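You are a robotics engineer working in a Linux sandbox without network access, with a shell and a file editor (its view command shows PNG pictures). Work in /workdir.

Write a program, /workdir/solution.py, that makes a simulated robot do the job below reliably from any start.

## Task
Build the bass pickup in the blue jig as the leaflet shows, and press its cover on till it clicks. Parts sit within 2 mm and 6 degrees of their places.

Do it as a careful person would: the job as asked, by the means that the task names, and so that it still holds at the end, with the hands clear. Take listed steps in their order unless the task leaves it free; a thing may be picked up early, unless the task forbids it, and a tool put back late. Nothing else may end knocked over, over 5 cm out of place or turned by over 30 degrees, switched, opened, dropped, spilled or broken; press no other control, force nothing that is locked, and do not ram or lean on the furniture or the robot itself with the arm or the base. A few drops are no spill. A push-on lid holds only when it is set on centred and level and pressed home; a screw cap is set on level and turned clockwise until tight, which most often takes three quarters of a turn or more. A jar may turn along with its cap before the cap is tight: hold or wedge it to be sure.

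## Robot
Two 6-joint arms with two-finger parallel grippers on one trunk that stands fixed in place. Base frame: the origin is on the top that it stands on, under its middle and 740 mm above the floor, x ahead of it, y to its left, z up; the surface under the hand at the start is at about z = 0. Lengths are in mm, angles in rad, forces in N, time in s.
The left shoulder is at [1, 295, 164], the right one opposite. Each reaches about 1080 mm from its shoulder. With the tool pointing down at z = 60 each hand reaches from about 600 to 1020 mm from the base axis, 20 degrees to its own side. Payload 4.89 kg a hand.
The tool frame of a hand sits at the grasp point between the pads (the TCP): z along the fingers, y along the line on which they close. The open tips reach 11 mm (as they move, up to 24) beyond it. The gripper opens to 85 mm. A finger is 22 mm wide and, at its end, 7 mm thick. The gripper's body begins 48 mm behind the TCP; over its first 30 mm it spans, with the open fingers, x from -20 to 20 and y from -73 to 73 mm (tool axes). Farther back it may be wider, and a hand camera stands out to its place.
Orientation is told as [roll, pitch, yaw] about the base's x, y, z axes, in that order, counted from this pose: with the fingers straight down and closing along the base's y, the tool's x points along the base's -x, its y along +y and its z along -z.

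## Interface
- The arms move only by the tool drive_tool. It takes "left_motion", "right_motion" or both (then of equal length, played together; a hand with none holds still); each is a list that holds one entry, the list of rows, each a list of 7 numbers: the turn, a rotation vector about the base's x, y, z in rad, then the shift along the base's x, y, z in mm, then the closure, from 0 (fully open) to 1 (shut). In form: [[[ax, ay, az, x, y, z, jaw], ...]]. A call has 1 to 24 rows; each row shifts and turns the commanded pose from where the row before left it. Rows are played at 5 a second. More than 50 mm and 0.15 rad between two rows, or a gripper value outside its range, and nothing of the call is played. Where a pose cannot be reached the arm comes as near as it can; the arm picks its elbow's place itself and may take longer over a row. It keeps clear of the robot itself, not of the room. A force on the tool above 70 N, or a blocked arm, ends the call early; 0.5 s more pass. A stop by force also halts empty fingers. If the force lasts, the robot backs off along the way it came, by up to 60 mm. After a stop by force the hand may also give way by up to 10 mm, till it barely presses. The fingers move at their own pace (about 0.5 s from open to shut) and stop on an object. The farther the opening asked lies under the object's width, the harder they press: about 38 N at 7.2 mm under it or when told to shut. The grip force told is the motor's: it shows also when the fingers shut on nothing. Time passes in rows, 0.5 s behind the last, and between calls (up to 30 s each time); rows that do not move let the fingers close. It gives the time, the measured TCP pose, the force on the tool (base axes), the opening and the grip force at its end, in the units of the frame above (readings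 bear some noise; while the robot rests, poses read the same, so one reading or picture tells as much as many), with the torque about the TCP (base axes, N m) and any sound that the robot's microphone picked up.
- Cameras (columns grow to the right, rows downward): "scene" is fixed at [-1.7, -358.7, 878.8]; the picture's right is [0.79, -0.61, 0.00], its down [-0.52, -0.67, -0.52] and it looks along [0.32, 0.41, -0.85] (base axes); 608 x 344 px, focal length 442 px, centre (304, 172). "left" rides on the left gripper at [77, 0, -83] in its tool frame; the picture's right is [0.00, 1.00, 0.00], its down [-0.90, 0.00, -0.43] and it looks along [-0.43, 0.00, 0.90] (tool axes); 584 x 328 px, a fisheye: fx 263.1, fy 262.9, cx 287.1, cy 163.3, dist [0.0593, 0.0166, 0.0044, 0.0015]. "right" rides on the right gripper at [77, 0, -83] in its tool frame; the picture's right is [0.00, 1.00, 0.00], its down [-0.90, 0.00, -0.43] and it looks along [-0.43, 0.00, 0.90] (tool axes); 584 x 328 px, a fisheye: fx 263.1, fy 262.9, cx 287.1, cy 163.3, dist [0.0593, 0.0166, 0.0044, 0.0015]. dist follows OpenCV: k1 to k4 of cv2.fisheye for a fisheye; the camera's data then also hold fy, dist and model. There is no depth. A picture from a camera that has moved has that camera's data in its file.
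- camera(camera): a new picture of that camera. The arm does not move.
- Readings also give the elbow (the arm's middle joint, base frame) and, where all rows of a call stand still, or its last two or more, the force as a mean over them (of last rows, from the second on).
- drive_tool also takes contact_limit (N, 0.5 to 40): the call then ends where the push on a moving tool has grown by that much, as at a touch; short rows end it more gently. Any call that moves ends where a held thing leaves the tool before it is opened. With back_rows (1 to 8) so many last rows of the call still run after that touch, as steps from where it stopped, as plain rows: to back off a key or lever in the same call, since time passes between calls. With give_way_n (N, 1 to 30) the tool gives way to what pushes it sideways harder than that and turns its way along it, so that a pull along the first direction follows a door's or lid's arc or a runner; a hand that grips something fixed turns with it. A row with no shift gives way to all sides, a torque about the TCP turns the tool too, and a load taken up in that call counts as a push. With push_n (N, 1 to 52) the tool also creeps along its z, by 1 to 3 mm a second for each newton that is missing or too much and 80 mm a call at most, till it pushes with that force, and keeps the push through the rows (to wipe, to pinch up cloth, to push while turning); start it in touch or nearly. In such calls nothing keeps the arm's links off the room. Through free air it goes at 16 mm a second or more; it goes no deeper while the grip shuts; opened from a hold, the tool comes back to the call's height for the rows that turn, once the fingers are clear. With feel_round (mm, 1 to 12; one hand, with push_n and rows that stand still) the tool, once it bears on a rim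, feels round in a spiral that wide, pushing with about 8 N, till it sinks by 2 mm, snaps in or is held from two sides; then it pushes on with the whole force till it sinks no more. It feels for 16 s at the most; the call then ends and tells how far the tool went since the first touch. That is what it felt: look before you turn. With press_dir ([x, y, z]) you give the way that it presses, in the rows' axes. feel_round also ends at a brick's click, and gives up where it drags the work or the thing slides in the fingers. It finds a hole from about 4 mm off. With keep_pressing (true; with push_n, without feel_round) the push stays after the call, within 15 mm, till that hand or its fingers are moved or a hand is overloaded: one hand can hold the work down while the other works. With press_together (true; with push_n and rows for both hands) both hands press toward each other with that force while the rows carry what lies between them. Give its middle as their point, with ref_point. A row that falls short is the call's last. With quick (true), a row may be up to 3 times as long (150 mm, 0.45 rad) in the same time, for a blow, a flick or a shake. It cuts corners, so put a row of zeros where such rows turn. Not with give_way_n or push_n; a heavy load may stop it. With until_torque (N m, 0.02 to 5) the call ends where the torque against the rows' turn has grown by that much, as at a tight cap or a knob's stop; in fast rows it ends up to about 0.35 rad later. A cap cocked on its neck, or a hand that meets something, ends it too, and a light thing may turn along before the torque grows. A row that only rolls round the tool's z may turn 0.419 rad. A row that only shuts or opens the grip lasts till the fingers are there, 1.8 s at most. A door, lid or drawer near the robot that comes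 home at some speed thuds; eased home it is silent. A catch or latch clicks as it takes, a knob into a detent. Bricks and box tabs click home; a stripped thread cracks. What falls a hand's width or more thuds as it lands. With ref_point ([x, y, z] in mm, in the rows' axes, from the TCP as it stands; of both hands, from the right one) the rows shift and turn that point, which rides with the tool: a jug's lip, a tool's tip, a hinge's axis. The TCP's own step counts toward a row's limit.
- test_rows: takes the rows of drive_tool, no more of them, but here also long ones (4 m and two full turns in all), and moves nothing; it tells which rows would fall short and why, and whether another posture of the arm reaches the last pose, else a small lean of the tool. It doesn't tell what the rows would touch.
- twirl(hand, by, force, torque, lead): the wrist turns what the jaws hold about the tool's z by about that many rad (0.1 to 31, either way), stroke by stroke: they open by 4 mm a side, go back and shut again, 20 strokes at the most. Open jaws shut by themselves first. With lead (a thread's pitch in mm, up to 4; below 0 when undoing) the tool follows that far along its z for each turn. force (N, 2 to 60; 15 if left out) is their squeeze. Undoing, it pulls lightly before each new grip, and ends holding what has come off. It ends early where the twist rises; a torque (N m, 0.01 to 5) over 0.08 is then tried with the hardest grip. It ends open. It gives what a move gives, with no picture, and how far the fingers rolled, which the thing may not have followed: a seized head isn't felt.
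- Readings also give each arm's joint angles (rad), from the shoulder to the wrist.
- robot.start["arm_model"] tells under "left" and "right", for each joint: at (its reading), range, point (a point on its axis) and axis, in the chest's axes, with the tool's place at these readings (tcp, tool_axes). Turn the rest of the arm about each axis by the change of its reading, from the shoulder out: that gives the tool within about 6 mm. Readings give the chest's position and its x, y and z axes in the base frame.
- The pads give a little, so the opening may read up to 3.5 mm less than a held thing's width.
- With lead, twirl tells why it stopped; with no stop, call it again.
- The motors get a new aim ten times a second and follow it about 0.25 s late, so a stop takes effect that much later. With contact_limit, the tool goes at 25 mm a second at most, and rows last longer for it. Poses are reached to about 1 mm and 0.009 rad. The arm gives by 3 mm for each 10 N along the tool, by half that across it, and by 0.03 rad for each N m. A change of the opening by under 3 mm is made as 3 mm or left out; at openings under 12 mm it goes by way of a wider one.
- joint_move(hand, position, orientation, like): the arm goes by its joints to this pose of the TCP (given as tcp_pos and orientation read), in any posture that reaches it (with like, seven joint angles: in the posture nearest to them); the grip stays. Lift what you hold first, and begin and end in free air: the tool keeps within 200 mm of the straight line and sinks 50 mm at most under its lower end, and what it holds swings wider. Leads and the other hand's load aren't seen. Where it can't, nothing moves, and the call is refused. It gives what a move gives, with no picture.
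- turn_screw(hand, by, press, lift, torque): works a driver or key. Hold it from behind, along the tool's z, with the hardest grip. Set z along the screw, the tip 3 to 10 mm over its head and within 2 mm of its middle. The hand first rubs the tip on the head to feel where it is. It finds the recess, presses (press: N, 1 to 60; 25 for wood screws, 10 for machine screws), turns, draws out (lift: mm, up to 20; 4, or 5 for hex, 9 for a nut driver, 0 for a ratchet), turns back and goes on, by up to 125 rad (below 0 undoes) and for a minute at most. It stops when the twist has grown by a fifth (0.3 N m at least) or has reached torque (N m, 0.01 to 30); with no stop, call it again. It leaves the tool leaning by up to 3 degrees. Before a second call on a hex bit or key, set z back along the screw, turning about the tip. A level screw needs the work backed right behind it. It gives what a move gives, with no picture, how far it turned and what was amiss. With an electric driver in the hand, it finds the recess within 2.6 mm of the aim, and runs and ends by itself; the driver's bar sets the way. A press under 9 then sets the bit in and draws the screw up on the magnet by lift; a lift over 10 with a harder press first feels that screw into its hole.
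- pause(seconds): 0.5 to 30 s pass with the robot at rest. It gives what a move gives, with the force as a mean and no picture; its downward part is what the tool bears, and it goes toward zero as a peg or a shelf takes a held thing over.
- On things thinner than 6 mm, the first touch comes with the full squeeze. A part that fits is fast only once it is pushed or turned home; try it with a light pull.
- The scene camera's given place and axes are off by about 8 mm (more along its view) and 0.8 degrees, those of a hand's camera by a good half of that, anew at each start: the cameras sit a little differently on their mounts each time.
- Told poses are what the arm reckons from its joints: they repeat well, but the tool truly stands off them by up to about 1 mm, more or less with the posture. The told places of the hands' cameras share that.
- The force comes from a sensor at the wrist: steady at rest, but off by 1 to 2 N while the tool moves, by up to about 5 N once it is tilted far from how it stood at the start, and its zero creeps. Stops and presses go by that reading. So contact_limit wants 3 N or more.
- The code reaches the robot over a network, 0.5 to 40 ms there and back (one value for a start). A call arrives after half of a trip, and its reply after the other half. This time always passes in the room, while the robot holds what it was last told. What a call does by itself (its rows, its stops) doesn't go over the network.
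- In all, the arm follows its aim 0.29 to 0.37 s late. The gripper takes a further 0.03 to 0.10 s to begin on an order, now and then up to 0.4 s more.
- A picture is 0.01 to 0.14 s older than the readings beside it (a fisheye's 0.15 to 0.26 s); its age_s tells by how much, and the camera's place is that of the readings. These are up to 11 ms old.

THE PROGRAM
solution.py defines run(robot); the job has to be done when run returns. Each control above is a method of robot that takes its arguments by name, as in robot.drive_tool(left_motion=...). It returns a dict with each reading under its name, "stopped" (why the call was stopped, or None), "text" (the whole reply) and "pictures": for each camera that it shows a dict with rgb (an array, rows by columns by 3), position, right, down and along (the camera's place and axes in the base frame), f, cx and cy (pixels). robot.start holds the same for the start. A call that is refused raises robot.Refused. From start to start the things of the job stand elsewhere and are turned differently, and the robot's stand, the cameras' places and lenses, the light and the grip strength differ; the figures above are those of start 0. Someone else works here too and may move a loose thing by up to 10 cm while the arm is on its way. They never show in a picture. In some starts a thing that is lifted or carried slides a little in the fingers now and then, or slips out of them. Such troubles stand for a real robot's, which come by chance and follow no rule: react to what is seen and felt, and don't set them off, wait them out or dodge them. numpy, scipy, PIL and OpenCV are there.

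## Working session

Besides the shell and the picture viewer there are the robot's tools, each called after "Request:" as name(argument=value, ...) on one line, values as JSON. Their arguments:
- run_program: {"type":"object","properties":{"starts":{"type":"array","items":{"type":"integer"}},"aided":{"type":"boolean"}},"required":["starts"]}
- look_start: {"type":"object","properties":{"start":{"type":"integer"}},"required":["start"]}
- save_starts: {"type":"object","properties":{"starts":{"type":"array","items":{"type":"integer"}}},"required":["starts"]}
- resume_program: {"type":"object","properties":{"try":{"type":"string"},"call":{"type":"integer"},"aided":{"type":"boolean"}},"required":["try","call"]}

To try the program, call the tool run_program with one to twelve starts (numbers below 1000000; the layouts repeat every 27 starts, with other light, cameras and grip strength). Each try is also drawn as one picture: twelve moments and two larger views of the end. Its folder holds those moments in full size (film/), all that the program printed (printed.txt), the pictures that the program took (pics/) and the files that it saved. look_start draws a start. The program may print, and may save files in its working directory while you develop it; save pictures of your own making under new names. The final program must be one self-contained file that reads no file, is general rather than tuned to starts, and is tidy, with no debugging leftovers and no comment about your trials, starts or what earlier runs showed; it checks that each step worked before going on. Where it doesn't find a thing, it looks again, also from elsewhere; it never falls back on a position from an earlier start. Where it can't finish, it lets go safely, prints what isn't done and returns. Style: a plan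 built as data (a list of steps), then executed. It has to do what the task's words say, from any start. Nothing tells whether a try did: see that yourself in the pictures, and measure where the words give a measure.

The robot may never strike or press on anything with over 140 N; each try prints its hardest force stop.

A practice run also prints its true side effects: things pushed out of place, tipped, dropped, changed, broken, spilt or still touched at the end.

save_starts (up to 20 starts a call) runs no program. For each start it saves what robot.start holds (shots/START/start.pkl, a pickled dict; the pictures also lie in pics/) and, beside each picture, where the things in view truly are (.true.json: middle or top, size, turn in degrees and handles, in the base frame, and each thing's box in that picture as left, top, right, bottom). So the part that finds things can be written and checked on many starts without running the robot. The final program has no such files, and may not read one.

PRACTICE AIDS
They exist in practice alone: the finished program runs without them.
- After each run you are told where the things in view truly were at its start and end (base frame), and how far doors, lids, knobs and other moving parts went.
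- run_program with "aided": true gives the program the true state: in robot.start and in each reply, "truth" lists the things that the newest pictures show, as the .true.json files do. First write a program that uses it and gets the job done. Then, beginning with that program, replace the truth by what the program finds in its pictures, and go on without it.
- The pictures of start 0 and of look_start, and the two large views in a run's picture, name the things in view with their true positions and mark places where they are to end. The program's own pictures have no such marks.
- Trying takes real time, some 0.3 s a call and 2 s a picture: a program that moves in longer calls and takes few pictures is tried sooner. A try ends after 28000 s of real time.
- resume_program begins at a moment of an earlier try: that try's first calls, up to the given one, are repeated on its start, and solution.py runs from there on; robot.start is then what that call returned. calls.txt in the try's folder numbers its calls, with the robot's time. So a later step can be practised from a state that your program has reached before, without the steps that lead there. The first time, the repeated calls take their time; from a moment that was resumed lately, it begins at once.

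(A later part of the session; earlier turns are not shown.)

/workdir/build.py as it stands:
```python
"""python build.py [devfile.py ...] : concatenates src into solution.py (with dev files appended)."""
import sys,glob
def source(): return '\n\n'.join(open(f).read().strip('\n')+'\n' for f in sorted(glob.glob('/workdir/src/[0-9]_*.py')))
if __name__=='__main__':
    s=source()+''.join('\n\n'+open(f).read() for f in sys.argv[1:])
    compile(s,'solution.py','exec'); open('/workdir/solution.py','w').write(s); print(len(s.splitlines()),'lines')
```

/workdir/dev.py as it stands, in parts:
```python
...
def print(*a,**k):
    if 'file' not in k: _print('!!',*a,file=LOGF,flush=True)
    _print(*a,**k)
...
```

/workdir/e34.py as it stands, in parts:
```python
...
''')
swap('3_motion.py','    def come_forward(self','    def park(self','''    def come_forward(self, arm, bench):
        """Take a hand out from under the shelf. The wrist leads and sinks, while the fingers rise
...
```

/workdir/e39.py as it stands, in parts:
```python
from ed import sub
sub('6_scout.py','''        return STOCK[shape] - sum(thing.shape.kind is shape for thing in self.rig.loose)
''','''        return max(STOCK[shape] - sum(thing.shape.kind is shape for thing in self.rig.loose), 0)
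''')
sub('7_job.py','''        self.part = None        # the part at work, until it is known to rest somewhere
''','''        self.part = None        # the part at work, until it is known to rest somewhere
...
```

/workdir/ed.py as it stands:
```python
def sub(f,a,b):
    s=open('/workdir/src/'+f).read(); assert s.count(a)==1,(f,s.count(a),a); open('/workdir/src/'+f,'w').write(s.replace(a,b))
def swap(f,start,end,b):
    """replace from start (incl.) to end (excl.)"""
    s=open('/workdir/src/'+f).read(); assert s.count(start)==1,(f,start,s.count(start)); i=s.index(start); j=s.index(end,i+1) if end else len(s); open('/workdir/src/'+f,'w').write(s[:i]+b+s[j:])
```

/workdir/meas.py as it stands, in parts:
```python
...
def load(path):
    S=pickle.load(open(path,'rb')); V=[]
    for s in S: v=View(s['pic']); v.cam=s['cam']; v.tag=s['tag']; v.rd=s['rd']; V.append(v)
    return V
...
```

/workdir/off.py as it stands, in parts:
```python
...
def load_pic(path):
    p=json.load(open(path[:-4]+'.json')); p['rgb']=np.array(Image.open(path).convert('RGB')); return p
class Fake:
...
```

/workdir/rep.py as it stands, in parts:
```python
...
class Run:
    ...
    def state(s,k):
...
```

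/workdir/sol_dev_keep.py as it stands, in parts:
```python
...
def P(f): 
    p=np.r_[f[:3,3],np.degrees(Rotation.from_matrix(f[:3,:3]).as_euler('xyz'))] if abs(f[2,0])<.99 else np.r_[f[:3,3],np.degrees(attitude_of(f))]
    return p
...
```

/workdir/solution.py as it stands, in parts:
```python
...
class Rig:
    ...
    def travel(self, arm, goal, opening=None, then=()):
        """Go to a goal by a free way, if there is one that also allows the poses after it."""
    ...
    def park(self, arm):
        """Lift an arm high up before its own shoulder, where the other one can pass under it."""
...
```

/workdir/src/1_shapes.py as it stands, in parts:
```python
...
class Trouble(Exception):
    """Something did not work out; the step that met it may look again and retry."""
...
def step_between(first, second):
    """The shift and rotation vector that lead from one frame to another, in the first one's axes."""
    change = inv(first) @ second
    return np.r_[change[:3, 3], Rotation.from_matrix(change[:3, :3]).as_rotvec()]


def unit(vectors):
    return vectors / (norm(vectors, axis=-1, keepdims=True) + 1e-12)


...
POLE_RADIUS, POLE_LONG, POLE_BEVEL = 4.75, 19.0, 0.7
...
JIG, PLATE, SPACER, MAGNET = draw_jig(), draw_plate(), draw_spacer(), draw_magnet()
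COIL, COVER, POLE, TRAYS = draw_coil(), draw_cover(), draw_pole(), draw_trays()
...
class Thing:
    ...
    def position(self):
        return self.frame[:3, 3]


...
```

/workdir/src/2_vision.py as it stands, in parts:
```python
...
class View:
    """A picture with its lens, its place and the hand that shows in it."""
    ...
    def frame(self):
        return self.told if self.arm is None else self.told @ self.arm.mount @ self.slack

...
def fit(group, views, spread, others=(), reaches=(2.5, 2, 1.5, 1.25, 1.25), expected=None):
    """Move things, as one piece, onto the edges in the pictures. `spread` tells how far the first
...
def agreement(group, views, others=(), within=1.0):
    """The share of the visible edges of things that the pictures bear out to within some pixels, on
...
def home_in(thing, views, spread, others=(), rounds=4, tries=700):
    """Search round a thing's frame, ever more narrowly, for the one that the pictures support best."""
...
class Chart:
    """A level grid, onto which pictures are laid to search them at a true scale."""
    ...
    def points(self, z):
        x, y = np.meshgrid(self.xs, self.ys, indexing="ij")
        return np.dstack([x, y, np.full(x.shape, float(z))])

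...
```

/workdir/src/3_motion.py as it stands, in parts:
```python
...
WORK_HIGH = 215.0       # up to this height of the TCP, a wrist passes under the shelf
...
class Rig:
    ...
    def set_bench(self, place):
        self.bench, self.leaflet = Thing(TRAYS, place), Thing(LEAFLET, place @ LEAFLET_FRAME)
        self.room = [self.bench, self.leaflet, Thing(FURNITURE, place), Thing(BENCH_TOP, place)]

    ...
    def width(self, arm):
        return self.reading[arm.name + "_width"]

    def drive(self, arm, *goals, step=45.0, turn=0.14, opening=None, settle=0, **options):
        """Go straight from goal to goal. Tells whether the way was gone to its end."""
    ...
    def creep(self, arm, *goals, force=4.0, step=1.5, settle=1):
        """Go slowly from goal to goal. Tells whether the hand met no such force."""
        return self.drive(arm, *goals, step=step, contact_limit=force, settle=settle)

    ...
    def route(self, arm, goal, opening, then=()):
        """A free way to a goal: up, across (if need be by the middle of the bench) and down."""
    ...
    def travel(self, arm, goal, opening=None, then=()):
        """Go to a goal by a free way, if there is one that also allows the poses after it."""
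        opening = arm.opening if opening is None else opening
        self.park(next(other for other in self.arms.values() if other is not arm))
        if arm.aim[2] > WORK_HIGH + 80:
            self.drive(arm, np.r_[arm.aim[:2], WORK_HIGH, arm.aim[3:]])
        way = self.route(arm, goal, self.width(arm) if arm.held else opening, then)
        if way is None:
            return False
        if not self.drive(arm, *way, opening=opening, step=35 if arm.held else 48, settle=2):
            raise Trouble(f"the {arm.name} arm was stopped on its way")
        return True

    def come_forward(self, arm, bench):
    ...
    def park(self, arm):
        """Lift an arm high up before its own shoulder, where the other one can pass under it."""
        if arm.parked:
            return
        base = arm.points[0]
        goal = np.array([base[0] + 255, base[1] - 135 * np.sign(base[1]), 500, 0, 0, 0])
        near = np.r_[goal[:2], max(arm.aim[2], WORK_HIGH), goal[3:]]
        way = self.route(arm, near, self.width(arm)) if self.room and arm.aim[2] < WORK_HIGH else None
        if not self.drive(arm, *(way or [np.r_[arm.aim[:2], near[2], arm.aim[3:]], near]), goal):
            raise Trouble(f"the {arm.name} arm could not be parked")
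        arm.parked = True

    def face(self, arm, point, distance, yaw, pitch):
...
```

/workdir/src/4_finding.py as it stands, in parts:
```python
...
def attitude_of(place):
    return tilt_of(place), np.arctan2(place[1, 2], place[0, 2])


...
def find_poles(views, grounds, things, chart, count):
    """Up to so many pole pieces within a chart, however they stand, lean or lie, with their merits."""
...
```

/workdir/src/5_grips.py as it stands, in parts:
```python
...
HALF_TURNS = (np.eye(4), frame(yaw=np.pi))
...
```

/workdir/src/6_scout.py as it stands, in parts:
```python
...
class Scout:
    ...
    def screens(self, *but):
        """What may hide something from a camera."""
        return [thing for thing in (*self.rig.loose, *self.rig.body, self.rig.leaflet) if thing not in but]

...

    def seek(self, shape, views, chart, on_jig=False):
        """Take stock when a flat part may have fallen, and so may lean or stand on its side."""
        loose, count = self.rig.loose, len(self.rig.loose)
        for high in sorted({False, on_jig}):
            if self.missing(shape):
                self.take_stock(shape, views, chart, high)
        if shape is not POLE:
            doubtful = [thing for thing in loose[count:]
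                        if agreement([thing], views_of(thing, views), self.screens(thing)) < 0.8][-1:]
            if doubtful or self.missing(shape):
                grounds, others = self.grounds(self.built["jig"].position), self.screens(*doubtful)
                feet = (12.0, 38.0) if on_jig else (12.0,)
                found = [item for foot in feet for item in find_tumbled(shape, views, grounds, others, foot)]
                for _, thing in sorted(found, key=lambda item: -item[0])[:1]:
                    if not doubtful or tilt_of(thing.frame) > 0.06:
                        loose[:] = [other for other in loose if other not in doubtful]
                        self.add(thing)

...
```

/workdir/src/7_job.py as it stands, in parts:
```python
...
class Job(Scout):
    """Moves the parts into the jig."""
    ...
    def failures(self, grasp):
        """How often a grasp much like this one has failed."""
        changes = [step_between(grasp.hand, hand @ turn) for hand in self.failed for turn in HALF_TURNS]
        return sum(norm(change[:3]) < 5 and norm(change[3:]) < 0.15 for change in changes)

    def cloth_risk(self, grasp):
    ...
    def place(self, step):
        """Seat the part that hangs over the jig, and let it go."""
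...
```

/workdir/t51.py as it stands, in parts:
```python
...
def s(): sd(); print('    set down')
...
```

View /workdir/v/s274d.png

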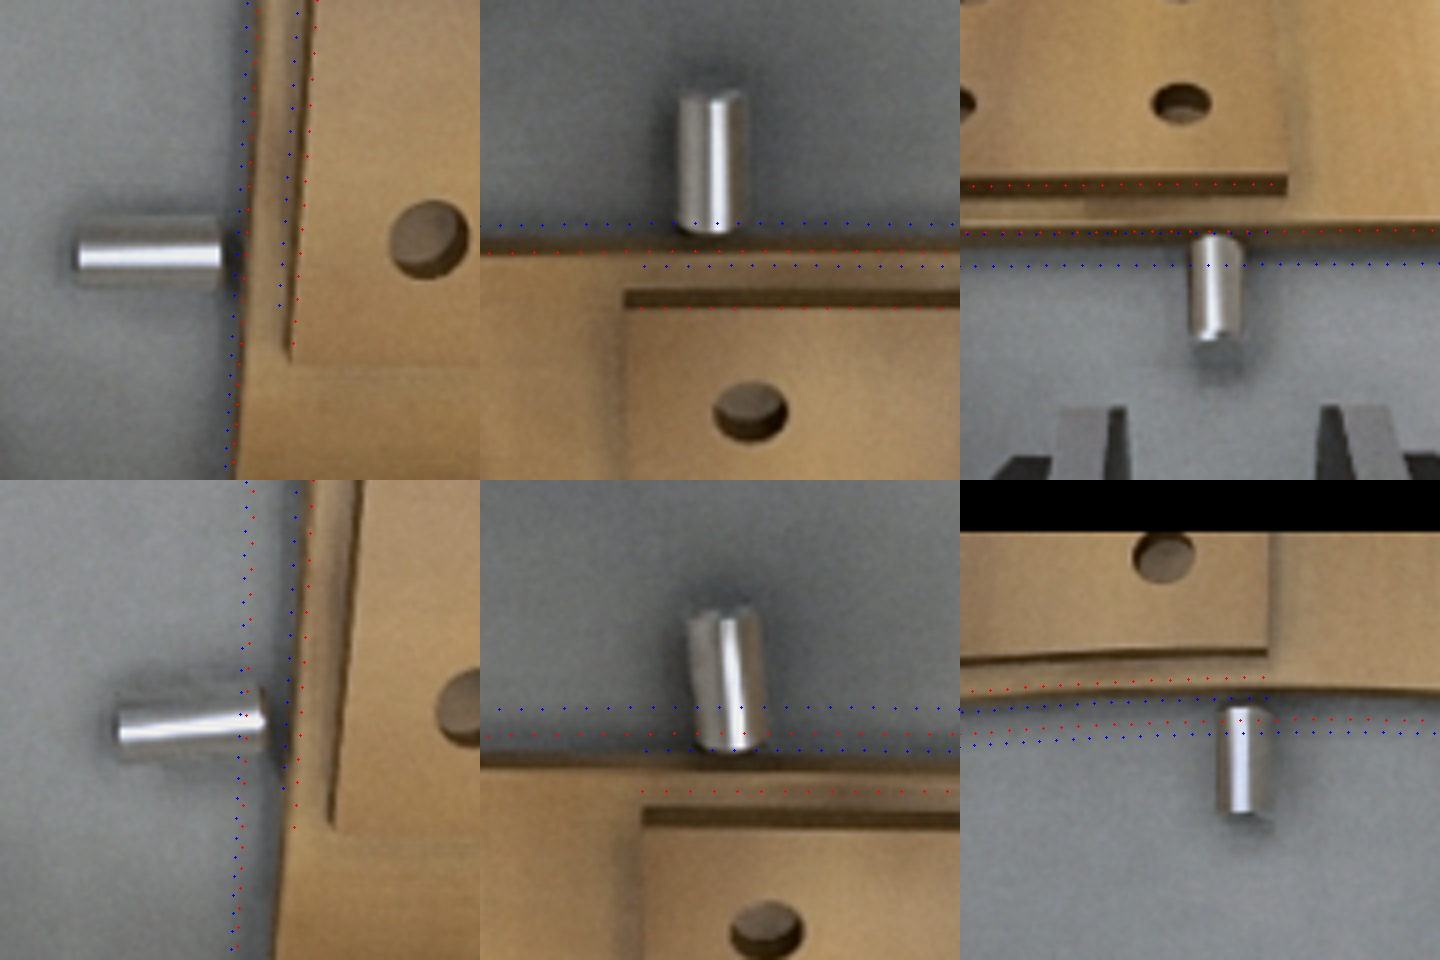

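```bash
cd /workdir; cat > e40.py <<'EOF'
from ed import sub
sub('3_motion.py','''        if not self.drive(arm, *way, opening=opening, step=35 if arm.held else 48, settle=2):
            raise Trouble(f"the {arm.name} arm was stopped on its way")
        return True
''','''        arrived = self.drive(arm, *way, opening=opening, step=35 if arm.held else 48, settle=2)
        if not (arrived or self.back_away(arm)):
            raise Trouble(f"the {arm.name} arm was stopped on its way")
        return arrived

    def back_away(self, arm):
        """If the robot has halted a hand short of its own shoulder, draw it away from there, since
        it may not even be able to rise. Tells whether that was so."""
        away = arm.aim[:2] - arm.points[0, :2]
        if "out of reach" not in self.reading["text"] or norm(away) > 260:
            return False
        self.creep(arm, arm.aim + np.r_[45 * unit(away), 3, 0, 0, 0], force=6, step=5)
        return True
''')
sub('3_motion.py','''        if arm.parked:
            return
        base = arm.points[0]
        goal = np.array([base[0] + 255, base[1] - 135 * np.sign(base[1]), 500, 0, 0, 0])
        near = np.r_[goal[:2], max(arm.aim[2], WORK_HIGH), goal[3:]]
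        way = self.route(arm, near, self.width(arm)) if self.room and arm.aim[2] < WORK_HIGH else None
        if not self.drive(arm, *(way or [np.r_[arm.aim[:2], near[2], arm.aim[3:]], near]), goal):
            raise Trouble(f"the {arm.name} arm could not be parked")
        arm.parked = True
''','''        base, tries = arm.points[0], 0
        goal = np.array([base[0] + 255, base[1] - 135 * np.sign(base[1]), 500, 0, 0, 0])
        while not arm.parked:
            if tries == 2 or (tries and not self.back_away(arm)):
                raise Trouble(f"the {arm.name} arm could not be parked")
            near, tries = np.r_[goal[:2], max(arm.aim[2], WORK_HIGH), goal[3:]], tries + 1
            way = self.route(arm, near, self.width(arm)) if self.room and arm.aim[2] < WORK_HIGH else None
            arm.parked = self.drive(arm, *(way or [np.r_[arm.aim[:2], near[2], arm.aim[3:]], near]), goal)
''')
sub('6_scout.py','''    def seek(self, shape, views, chart, on_jig=False):
        """Take stock when a flat part may have fallen, and so may lean or stand on its side."""
        loose, count = self.rig.loose, len(self.rig.loose)
''','''    def follow_tray(self, views):
        """If the pictures show that a tray has been nudged, note its new place."""
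        bench, others = self.rig.bench, self.screens()
        moved = Thing(TRAYS, bench.frame)
        home_in(moved, views, (4, 4, 0, 0, 0, 0.008), others, tries=300)
        fit([moved], views, (2, 2, 1e-3, 1e-5, 1e-5, 0.005), others)
        if agreement([moved], views, others) > max(agreement([bench], views, others) + 0.15, 0.6):
            bench.frame = moved.frame

    def seek(self, shape, views, chart, on_jig=False):
        """Take stock when a flat part may have fallen, and so may lean or stand on its side."""
        loose, count = self.rig.loose, len(self.rig.loose)
        if shape is POLE and views and not on_jig:
            self.follow_tray(views)
''')
sub('7_job.py','''        changes = [step_between(grasp.hand, hand @ turn) for hand in self.failed for turn in HALF_TURNS]
        return sum(norm(change[:3]) < 5 and''','''        changes = [step_between(grasp.hand, hand @ turn) for hand in self.failed for turn in HALF_TURNS]
        near = 12 if grasp.width == 2 * POLE_RADIUS else 5      # a pole piece rolls off when it is missed
        return sum(norm(change[:3]) < near and''')
EOF
python e40.py; python build.py; sed -n 20,45p src/6_scout.py; grep -n -A22 '^def home_in' src/2_vision.py;  grep -n -A14 '^def agreement' src/2_vision.py; grep -n -A3 '^def unit' src/*.py; cat > t100.py <<'EOF'
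from rep import *
R=Run('039_start274'); arm=R.rig.arms['right']; d=R.d
arm.mount,tf=pickle.load(open('v/c274.pkl','rb'))
def VV(n,o=85): return View(load_pic(f'{d}/pics/{n:03d}_right.png'),arm,o)
job=Job(Fake(pickle.load(open('shots/0/start.pkl','rb')))); job.built['jig']=Thing(JIG,frame(325.3,-35.2,yaw=np.radians(-165))); job.rig.loose.append(job.built['jig'])
for lot,cl,x,y in (((54,57,61),(78,82),303.3,-367.3),((672,676,680),(695,699),302,-362),((711,714,718),(721,724),309,-362.3),((737,740,744),(747,750),318.5,-362),((763,766,771),(774,777),327.3,-362.3),((789,792,796),(801,804),338,-362.3),((631,),(),300,0),((30,34),(),300,0)):
    job.rig.set_bench(tf); vs=[VV(n) for n in lot]; t0=time.time(); a0=agreement([job.rig.bench],vs,job.screens()); job.follow_tray(vs); b=job.rig.bench
    print(lot,P(b.frame),round(a0,2),round(agreement([b],vs,job.screens()),2),round(time.time()-t0,1), b is job.rig.room[0])
    if cl:
        f=find_poles(vs[:2]+[VV(n) for n in cl],[b],job.screens(),Chart((x,y),(12,12),1.5),1)
        print('    found',[(round(m,2),p.position.round(1).tolist(),np.degrees(attitude_of(p.frame)).round(0).tolist()) for m,p in f][:1])
EOF
export OMP_NUM_THREADS=1 OPENBLAS_NUM_THREADS=1; python t100.py
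```

```text
2315 lines
ON_THE_BENCH = (2.0, 2.0, 0.5, 0.002, 0.002, 0.02)
IN_ITS_PLAY = np.array([0.6, 0.6, 1e-4, 1e-6, 1e-6, 0.007])


class Scout:
    """Takes the pictures and keeps track of where the jig and the parts are."""

    def __init__(self, robot):
        self.rig = Rig(robot)
        self.arm = self.rig.arms["right"]
        self.built = {}
        self.mishaps = []       # places at which a part could not be taken
        self.faint = []         # what may be pole pieces, with their merits

    def look(self):
        return self.rig.look(self.arm)

    def look_at(self, point, distance, yaw=None, pitch=0.25):
        """A list of one picture of a point, or of none if the hand cannot get there."""
        yaw = self.arm.aim[5] if yaw is None else yaw
        return [self.look()] if self.rig.face(self.arm, point, distance, yaw, pitch) else []

    def screens(self, *but):
        """What may hide something from a camera."""
        return [thing for thing in (*self.rig.loose, *self.rig.body, self.rig.leaflet) if thing not in but]

281:def home_in(thing, views, spread, others=(), rounds=4, tries=700):
282-    """Search round a thing's frame, ever more narrowly, for the one that the pictures support best."""
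283-    random = np.random.default_rng(0)
284-    spread = np.array(spread, float)
285-    middle, scatter = np.zeros(6), np.diag(spread ** 2)
286-    for blur in np.geomspace(2.0, 0.7, rounds).round(1):
287-        steps = random.multivariate_normal(middle, scatter, tries)
288-        steps[0] = middle
289-        merit = support(thing, thing.frame @ nudge(steps), views, others, blur)
290-        best = steps[np.argsort(-merit)[:tries // 35]]
291-        middle = best[0]
292-        scatter = (best - middle).T @ (best - middle) / len(best) + np.diag((0.04 * spread) ** 2)
293-    thing.frame = thing.frame @ nudge(middle)
294-
295-
296-def calibrate(arm, views, targets, others, reaches):
297-    """Find how the camera truly sits on its mount, from views of things that stand on the bench."""
298-    stiffness = 1 / np.r_[[8, 8, 8, 0.02, 0.02, 0.02], np.tile([20, 20, 0.01, 1e-5, 1e-5, 0.1], len(targets)),
299-                          np.tile([0.3, 0.3, 0.3, 0.0012, 0.0012, 0.0012], len(views))] ** 2
300-    for reach in reaches:
301-        state = np.concatenate([step_between(np.eye(4), arm.mount), np.zeros(6 * len(targets))]
302-                               + [step_between(np.eye(4), view.slack) for view in views])
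303-        matrix, vector = np.diag(stiffness), -stiffness * state
248:def agreement(group, views, others=(), within=1.0):
249-    """The share of the visible edges of things that the pictures bear out to within some pixels, on
250-    their poorer way: lengthwise or crosswise."""
251-    found, count = np.zeros(2), np.zeros(2)
252-    for thing, view in itertools.product(group, views):
253-        edges, place = visible_edges(thing, view, others)
254-        if len(edges):
255-            _, pixels, normals = trace(view, place, edges)
256-            miss, weight = find_edges(view, pixels, normals, within + 0.5)
257-            parallel = edge_support(view, pixels[None], normals[None], 0)[0] > 0.1
258-            found += ((abs(miss) < within) * np.minimum(2 * weight, 1) * parallel) @ edges[:, 3:5] ** 2
259-            count += (edges[:, 3:5] ** 2).sum(0)
260-    return (found / np.maximum(count, 0.25 * (group[0].shape.edges[:, 3:5] ** 2).sum(0))).min()
261-
262-
src/1_shapes.py:88:def unit(vectors):
src/1_shapes.py-89-    return vectors / (norm(vectors, axis=-1, keepdims=True) + 1e-12)
src/1_shapes.py-90-
src/1_shapes.py-91-
(54, 57, 61) [363.78 -65.21  -0.    -0.     0.    -0.04] 0.7 0.7 0.4 True
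    found [(np.float64(0.37), [304.3, -367.6, 4.8], [90.0, 90.0])]
(672, 676, 680) [363.78 -65.21  -0.    -0.     0.    -0.04] 0.05 0.05 0.3 True
    found [(np.float64(0.34), [302.7, -362.2, 8.4], [64.0, 96.0])]
(711, 714, 718) [367.02 -60.48  -0.    -0.     0.    -1.09] 0.24 0.75 0.3 True
    found [(np.float64(0.43), [309.7, -362.6, 4.8], [90.0, 90.0])]
(737, 740, 744) [367.29 -60.58  -0.    -0.     0.    -1.13] 0.29 0.76 0.3 True
    found [(np.float64(0.43), [319.2, -362.7, 4.8], [90.0, 92.0])]
(763, 766, 771) [367.34 -60.64  -0.    -0.     0.    -1.18] 0.3 0.78 0.3 True
    found [(np.float64(0.39), [330.1, -362.0, 4.8], [90.0, 94.0])]
(789, 792, 796) [367.17 -60.48  -0.    -0.     0.    -1.14] 0.24 0.7 0.3 True
    found [(np.float64(0.41), [339.8, -362.5, 4.8], [90.0, 90.0])]
(631,) [363.78 -65.21  -0.    -0.     0.    -0.04] 0.59 0.59 0.2 True
(30, 34) [363.78 -65.21  -0.    -0.     0.    -0.04] 0.58 0.58 0.2 True
```

```bash
cd /workdir; python - <<'EOF'
from ed import sub
sub('6_scout.py','''(4, 4, 0, 0, 0, 0.008), others, tries=300)''','''(4, 4, 0, 0, 0, 0.012), others)''')
sub('6_scout.py','''agreement([bench], views, others) + 0.15, 0.6)''','''agreement([bench], views, others) + 0.2, 0.45)''')
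EOF
python build.py; export OMP_NUM_THREADS=1 OPENBLAS_NUM_THREADS=1; python t100.py; timeout 300 python t51.py 017_start101 | grep -v '^    ' | tr '\n' ';'; cat > t101.py <<'EOF'
from rep import *
job=Run('017_start101').state(0); st=pickle.load(open('shots/0/start.pkl','rb'))
class F(Fake):
    fail=0
    def drive_tool(s,**k):
        r=Fake.drive_tool(s,**k); r=dict(r)
        if s.fail: s.fail-=1; r['text']='right hand out of reach, approached'; r['right_tcp_pos']=list(arm.points[0]*[1,1,0]+[150,10,110])
        return r
fk=F(st); fk.rd.update(job.rig.reading); rig=job.rig; rig.robot=fk; arm=rig.arms['right']
goal=np.r_[rig.bench.position[:2],150,0,0,0]
print('plain',rig.travel(arm,goal),arm.aim.round(0))
fk.fail=1; print('halted',rig.travel(arm,goal+[10,0,0,0,0,0]),arm.aim.round(0))
fk.rd['right_tcp_pos']=list(arm.aim[:3]); fk.fail=1; rig.park(arm); print('parked',arm.parked,arm.aim.round(0))
arm.parked=False; fk.fail=9
try: rig.park(arm)
except Trouble as t: print('trouble',t)
EOF
echo; python t101.py; awk 'length>120' solution.py | wc -l; grep -c 'pickle\|cfg' solution.py; cp solution.py sol_clean_041.py
```

```text
2315 lines
(54, 57, 61) [363.78 -65.21  -0.    -0.     0.    -0.04] 0.7 0.7 0.4 True
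    found [(np.float64(0.37), [304.3, -367.6, 4.8], [90.0, 90.0])]
(672, 676, 680) [366.67 -60.29  -0.    -0.     0.    -1.03] 0.05 0.59 0.4 True
    found [(np.float64(0.38), [302.8, -362.3, 4.8], [90.0, 94.0])]
(711, 714, 718) [367.03 -60.48  -0.    -0.     0.    -1.1 ] 0.24 0.75 0.4 True
    found [(np.float64(0.43), [309.7, -362.6, 4.8], [90.0, 90.0])]
(737, 740, 744) [367.31 -60.59  -0.    -0.     0.    -1.13] 0.29 0.77 0.4 True
    found [(np.float64(0.43), [319.2, -362.7, 4.8], [90.0, 92.0])]
(763, 766, 771) [367.34 -60.63  -0.    -0.     0.    -1.17] 0.3 0.78 0.4 True
    found [(np.float64(0.39), [330.1, -362.0, 4.8], [90.0, 94.0])]
(789, 792, 796) [367.14 -60.48  -0.    -0.     0.    -1.14] 0.24 0.7 0.4 True
    found [(np.float64(0.41), [339.8, -362.5, 4.8], [90.0, 90.0])]
(631,) [363.78 -65.21  -0.    -0.     0.    -0.04] 0.59 0.59 0.2 True
(30, 34) [363.78 -65.21  -0.    -0.     0.    -0.04] 0.58 0.58 0.2 True
baseplate 19 0.2;far spacer 38 0.3;near spacer 55 0.2;far magnet 75 0.2;near magnet 95 0.2;far coil 112 0.2;near coil 129 0.2;far pole piece 1 146 1.7;far pole piece 2 163 1.2;far pole piece 3 180 1.1;far pole piece 4 197 1.4;far pole piece 5 214 1.6;near pole piece 1 231 1.4;near pole piece 2 248 1.4;near pole piece 3 265 1.2;near pole piece 4 282 0.8;near pole piece 5 312 1.5;cover 330 0.4;
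plain True [365.  85. 150.   0.   0.  -0.]
halted False [ 304. -258.  125.    0.    0.   -0.]
parked True [ 337. -259.  582.    0.    0.    0.]
trouble the right arm could not be parked
0
0
```

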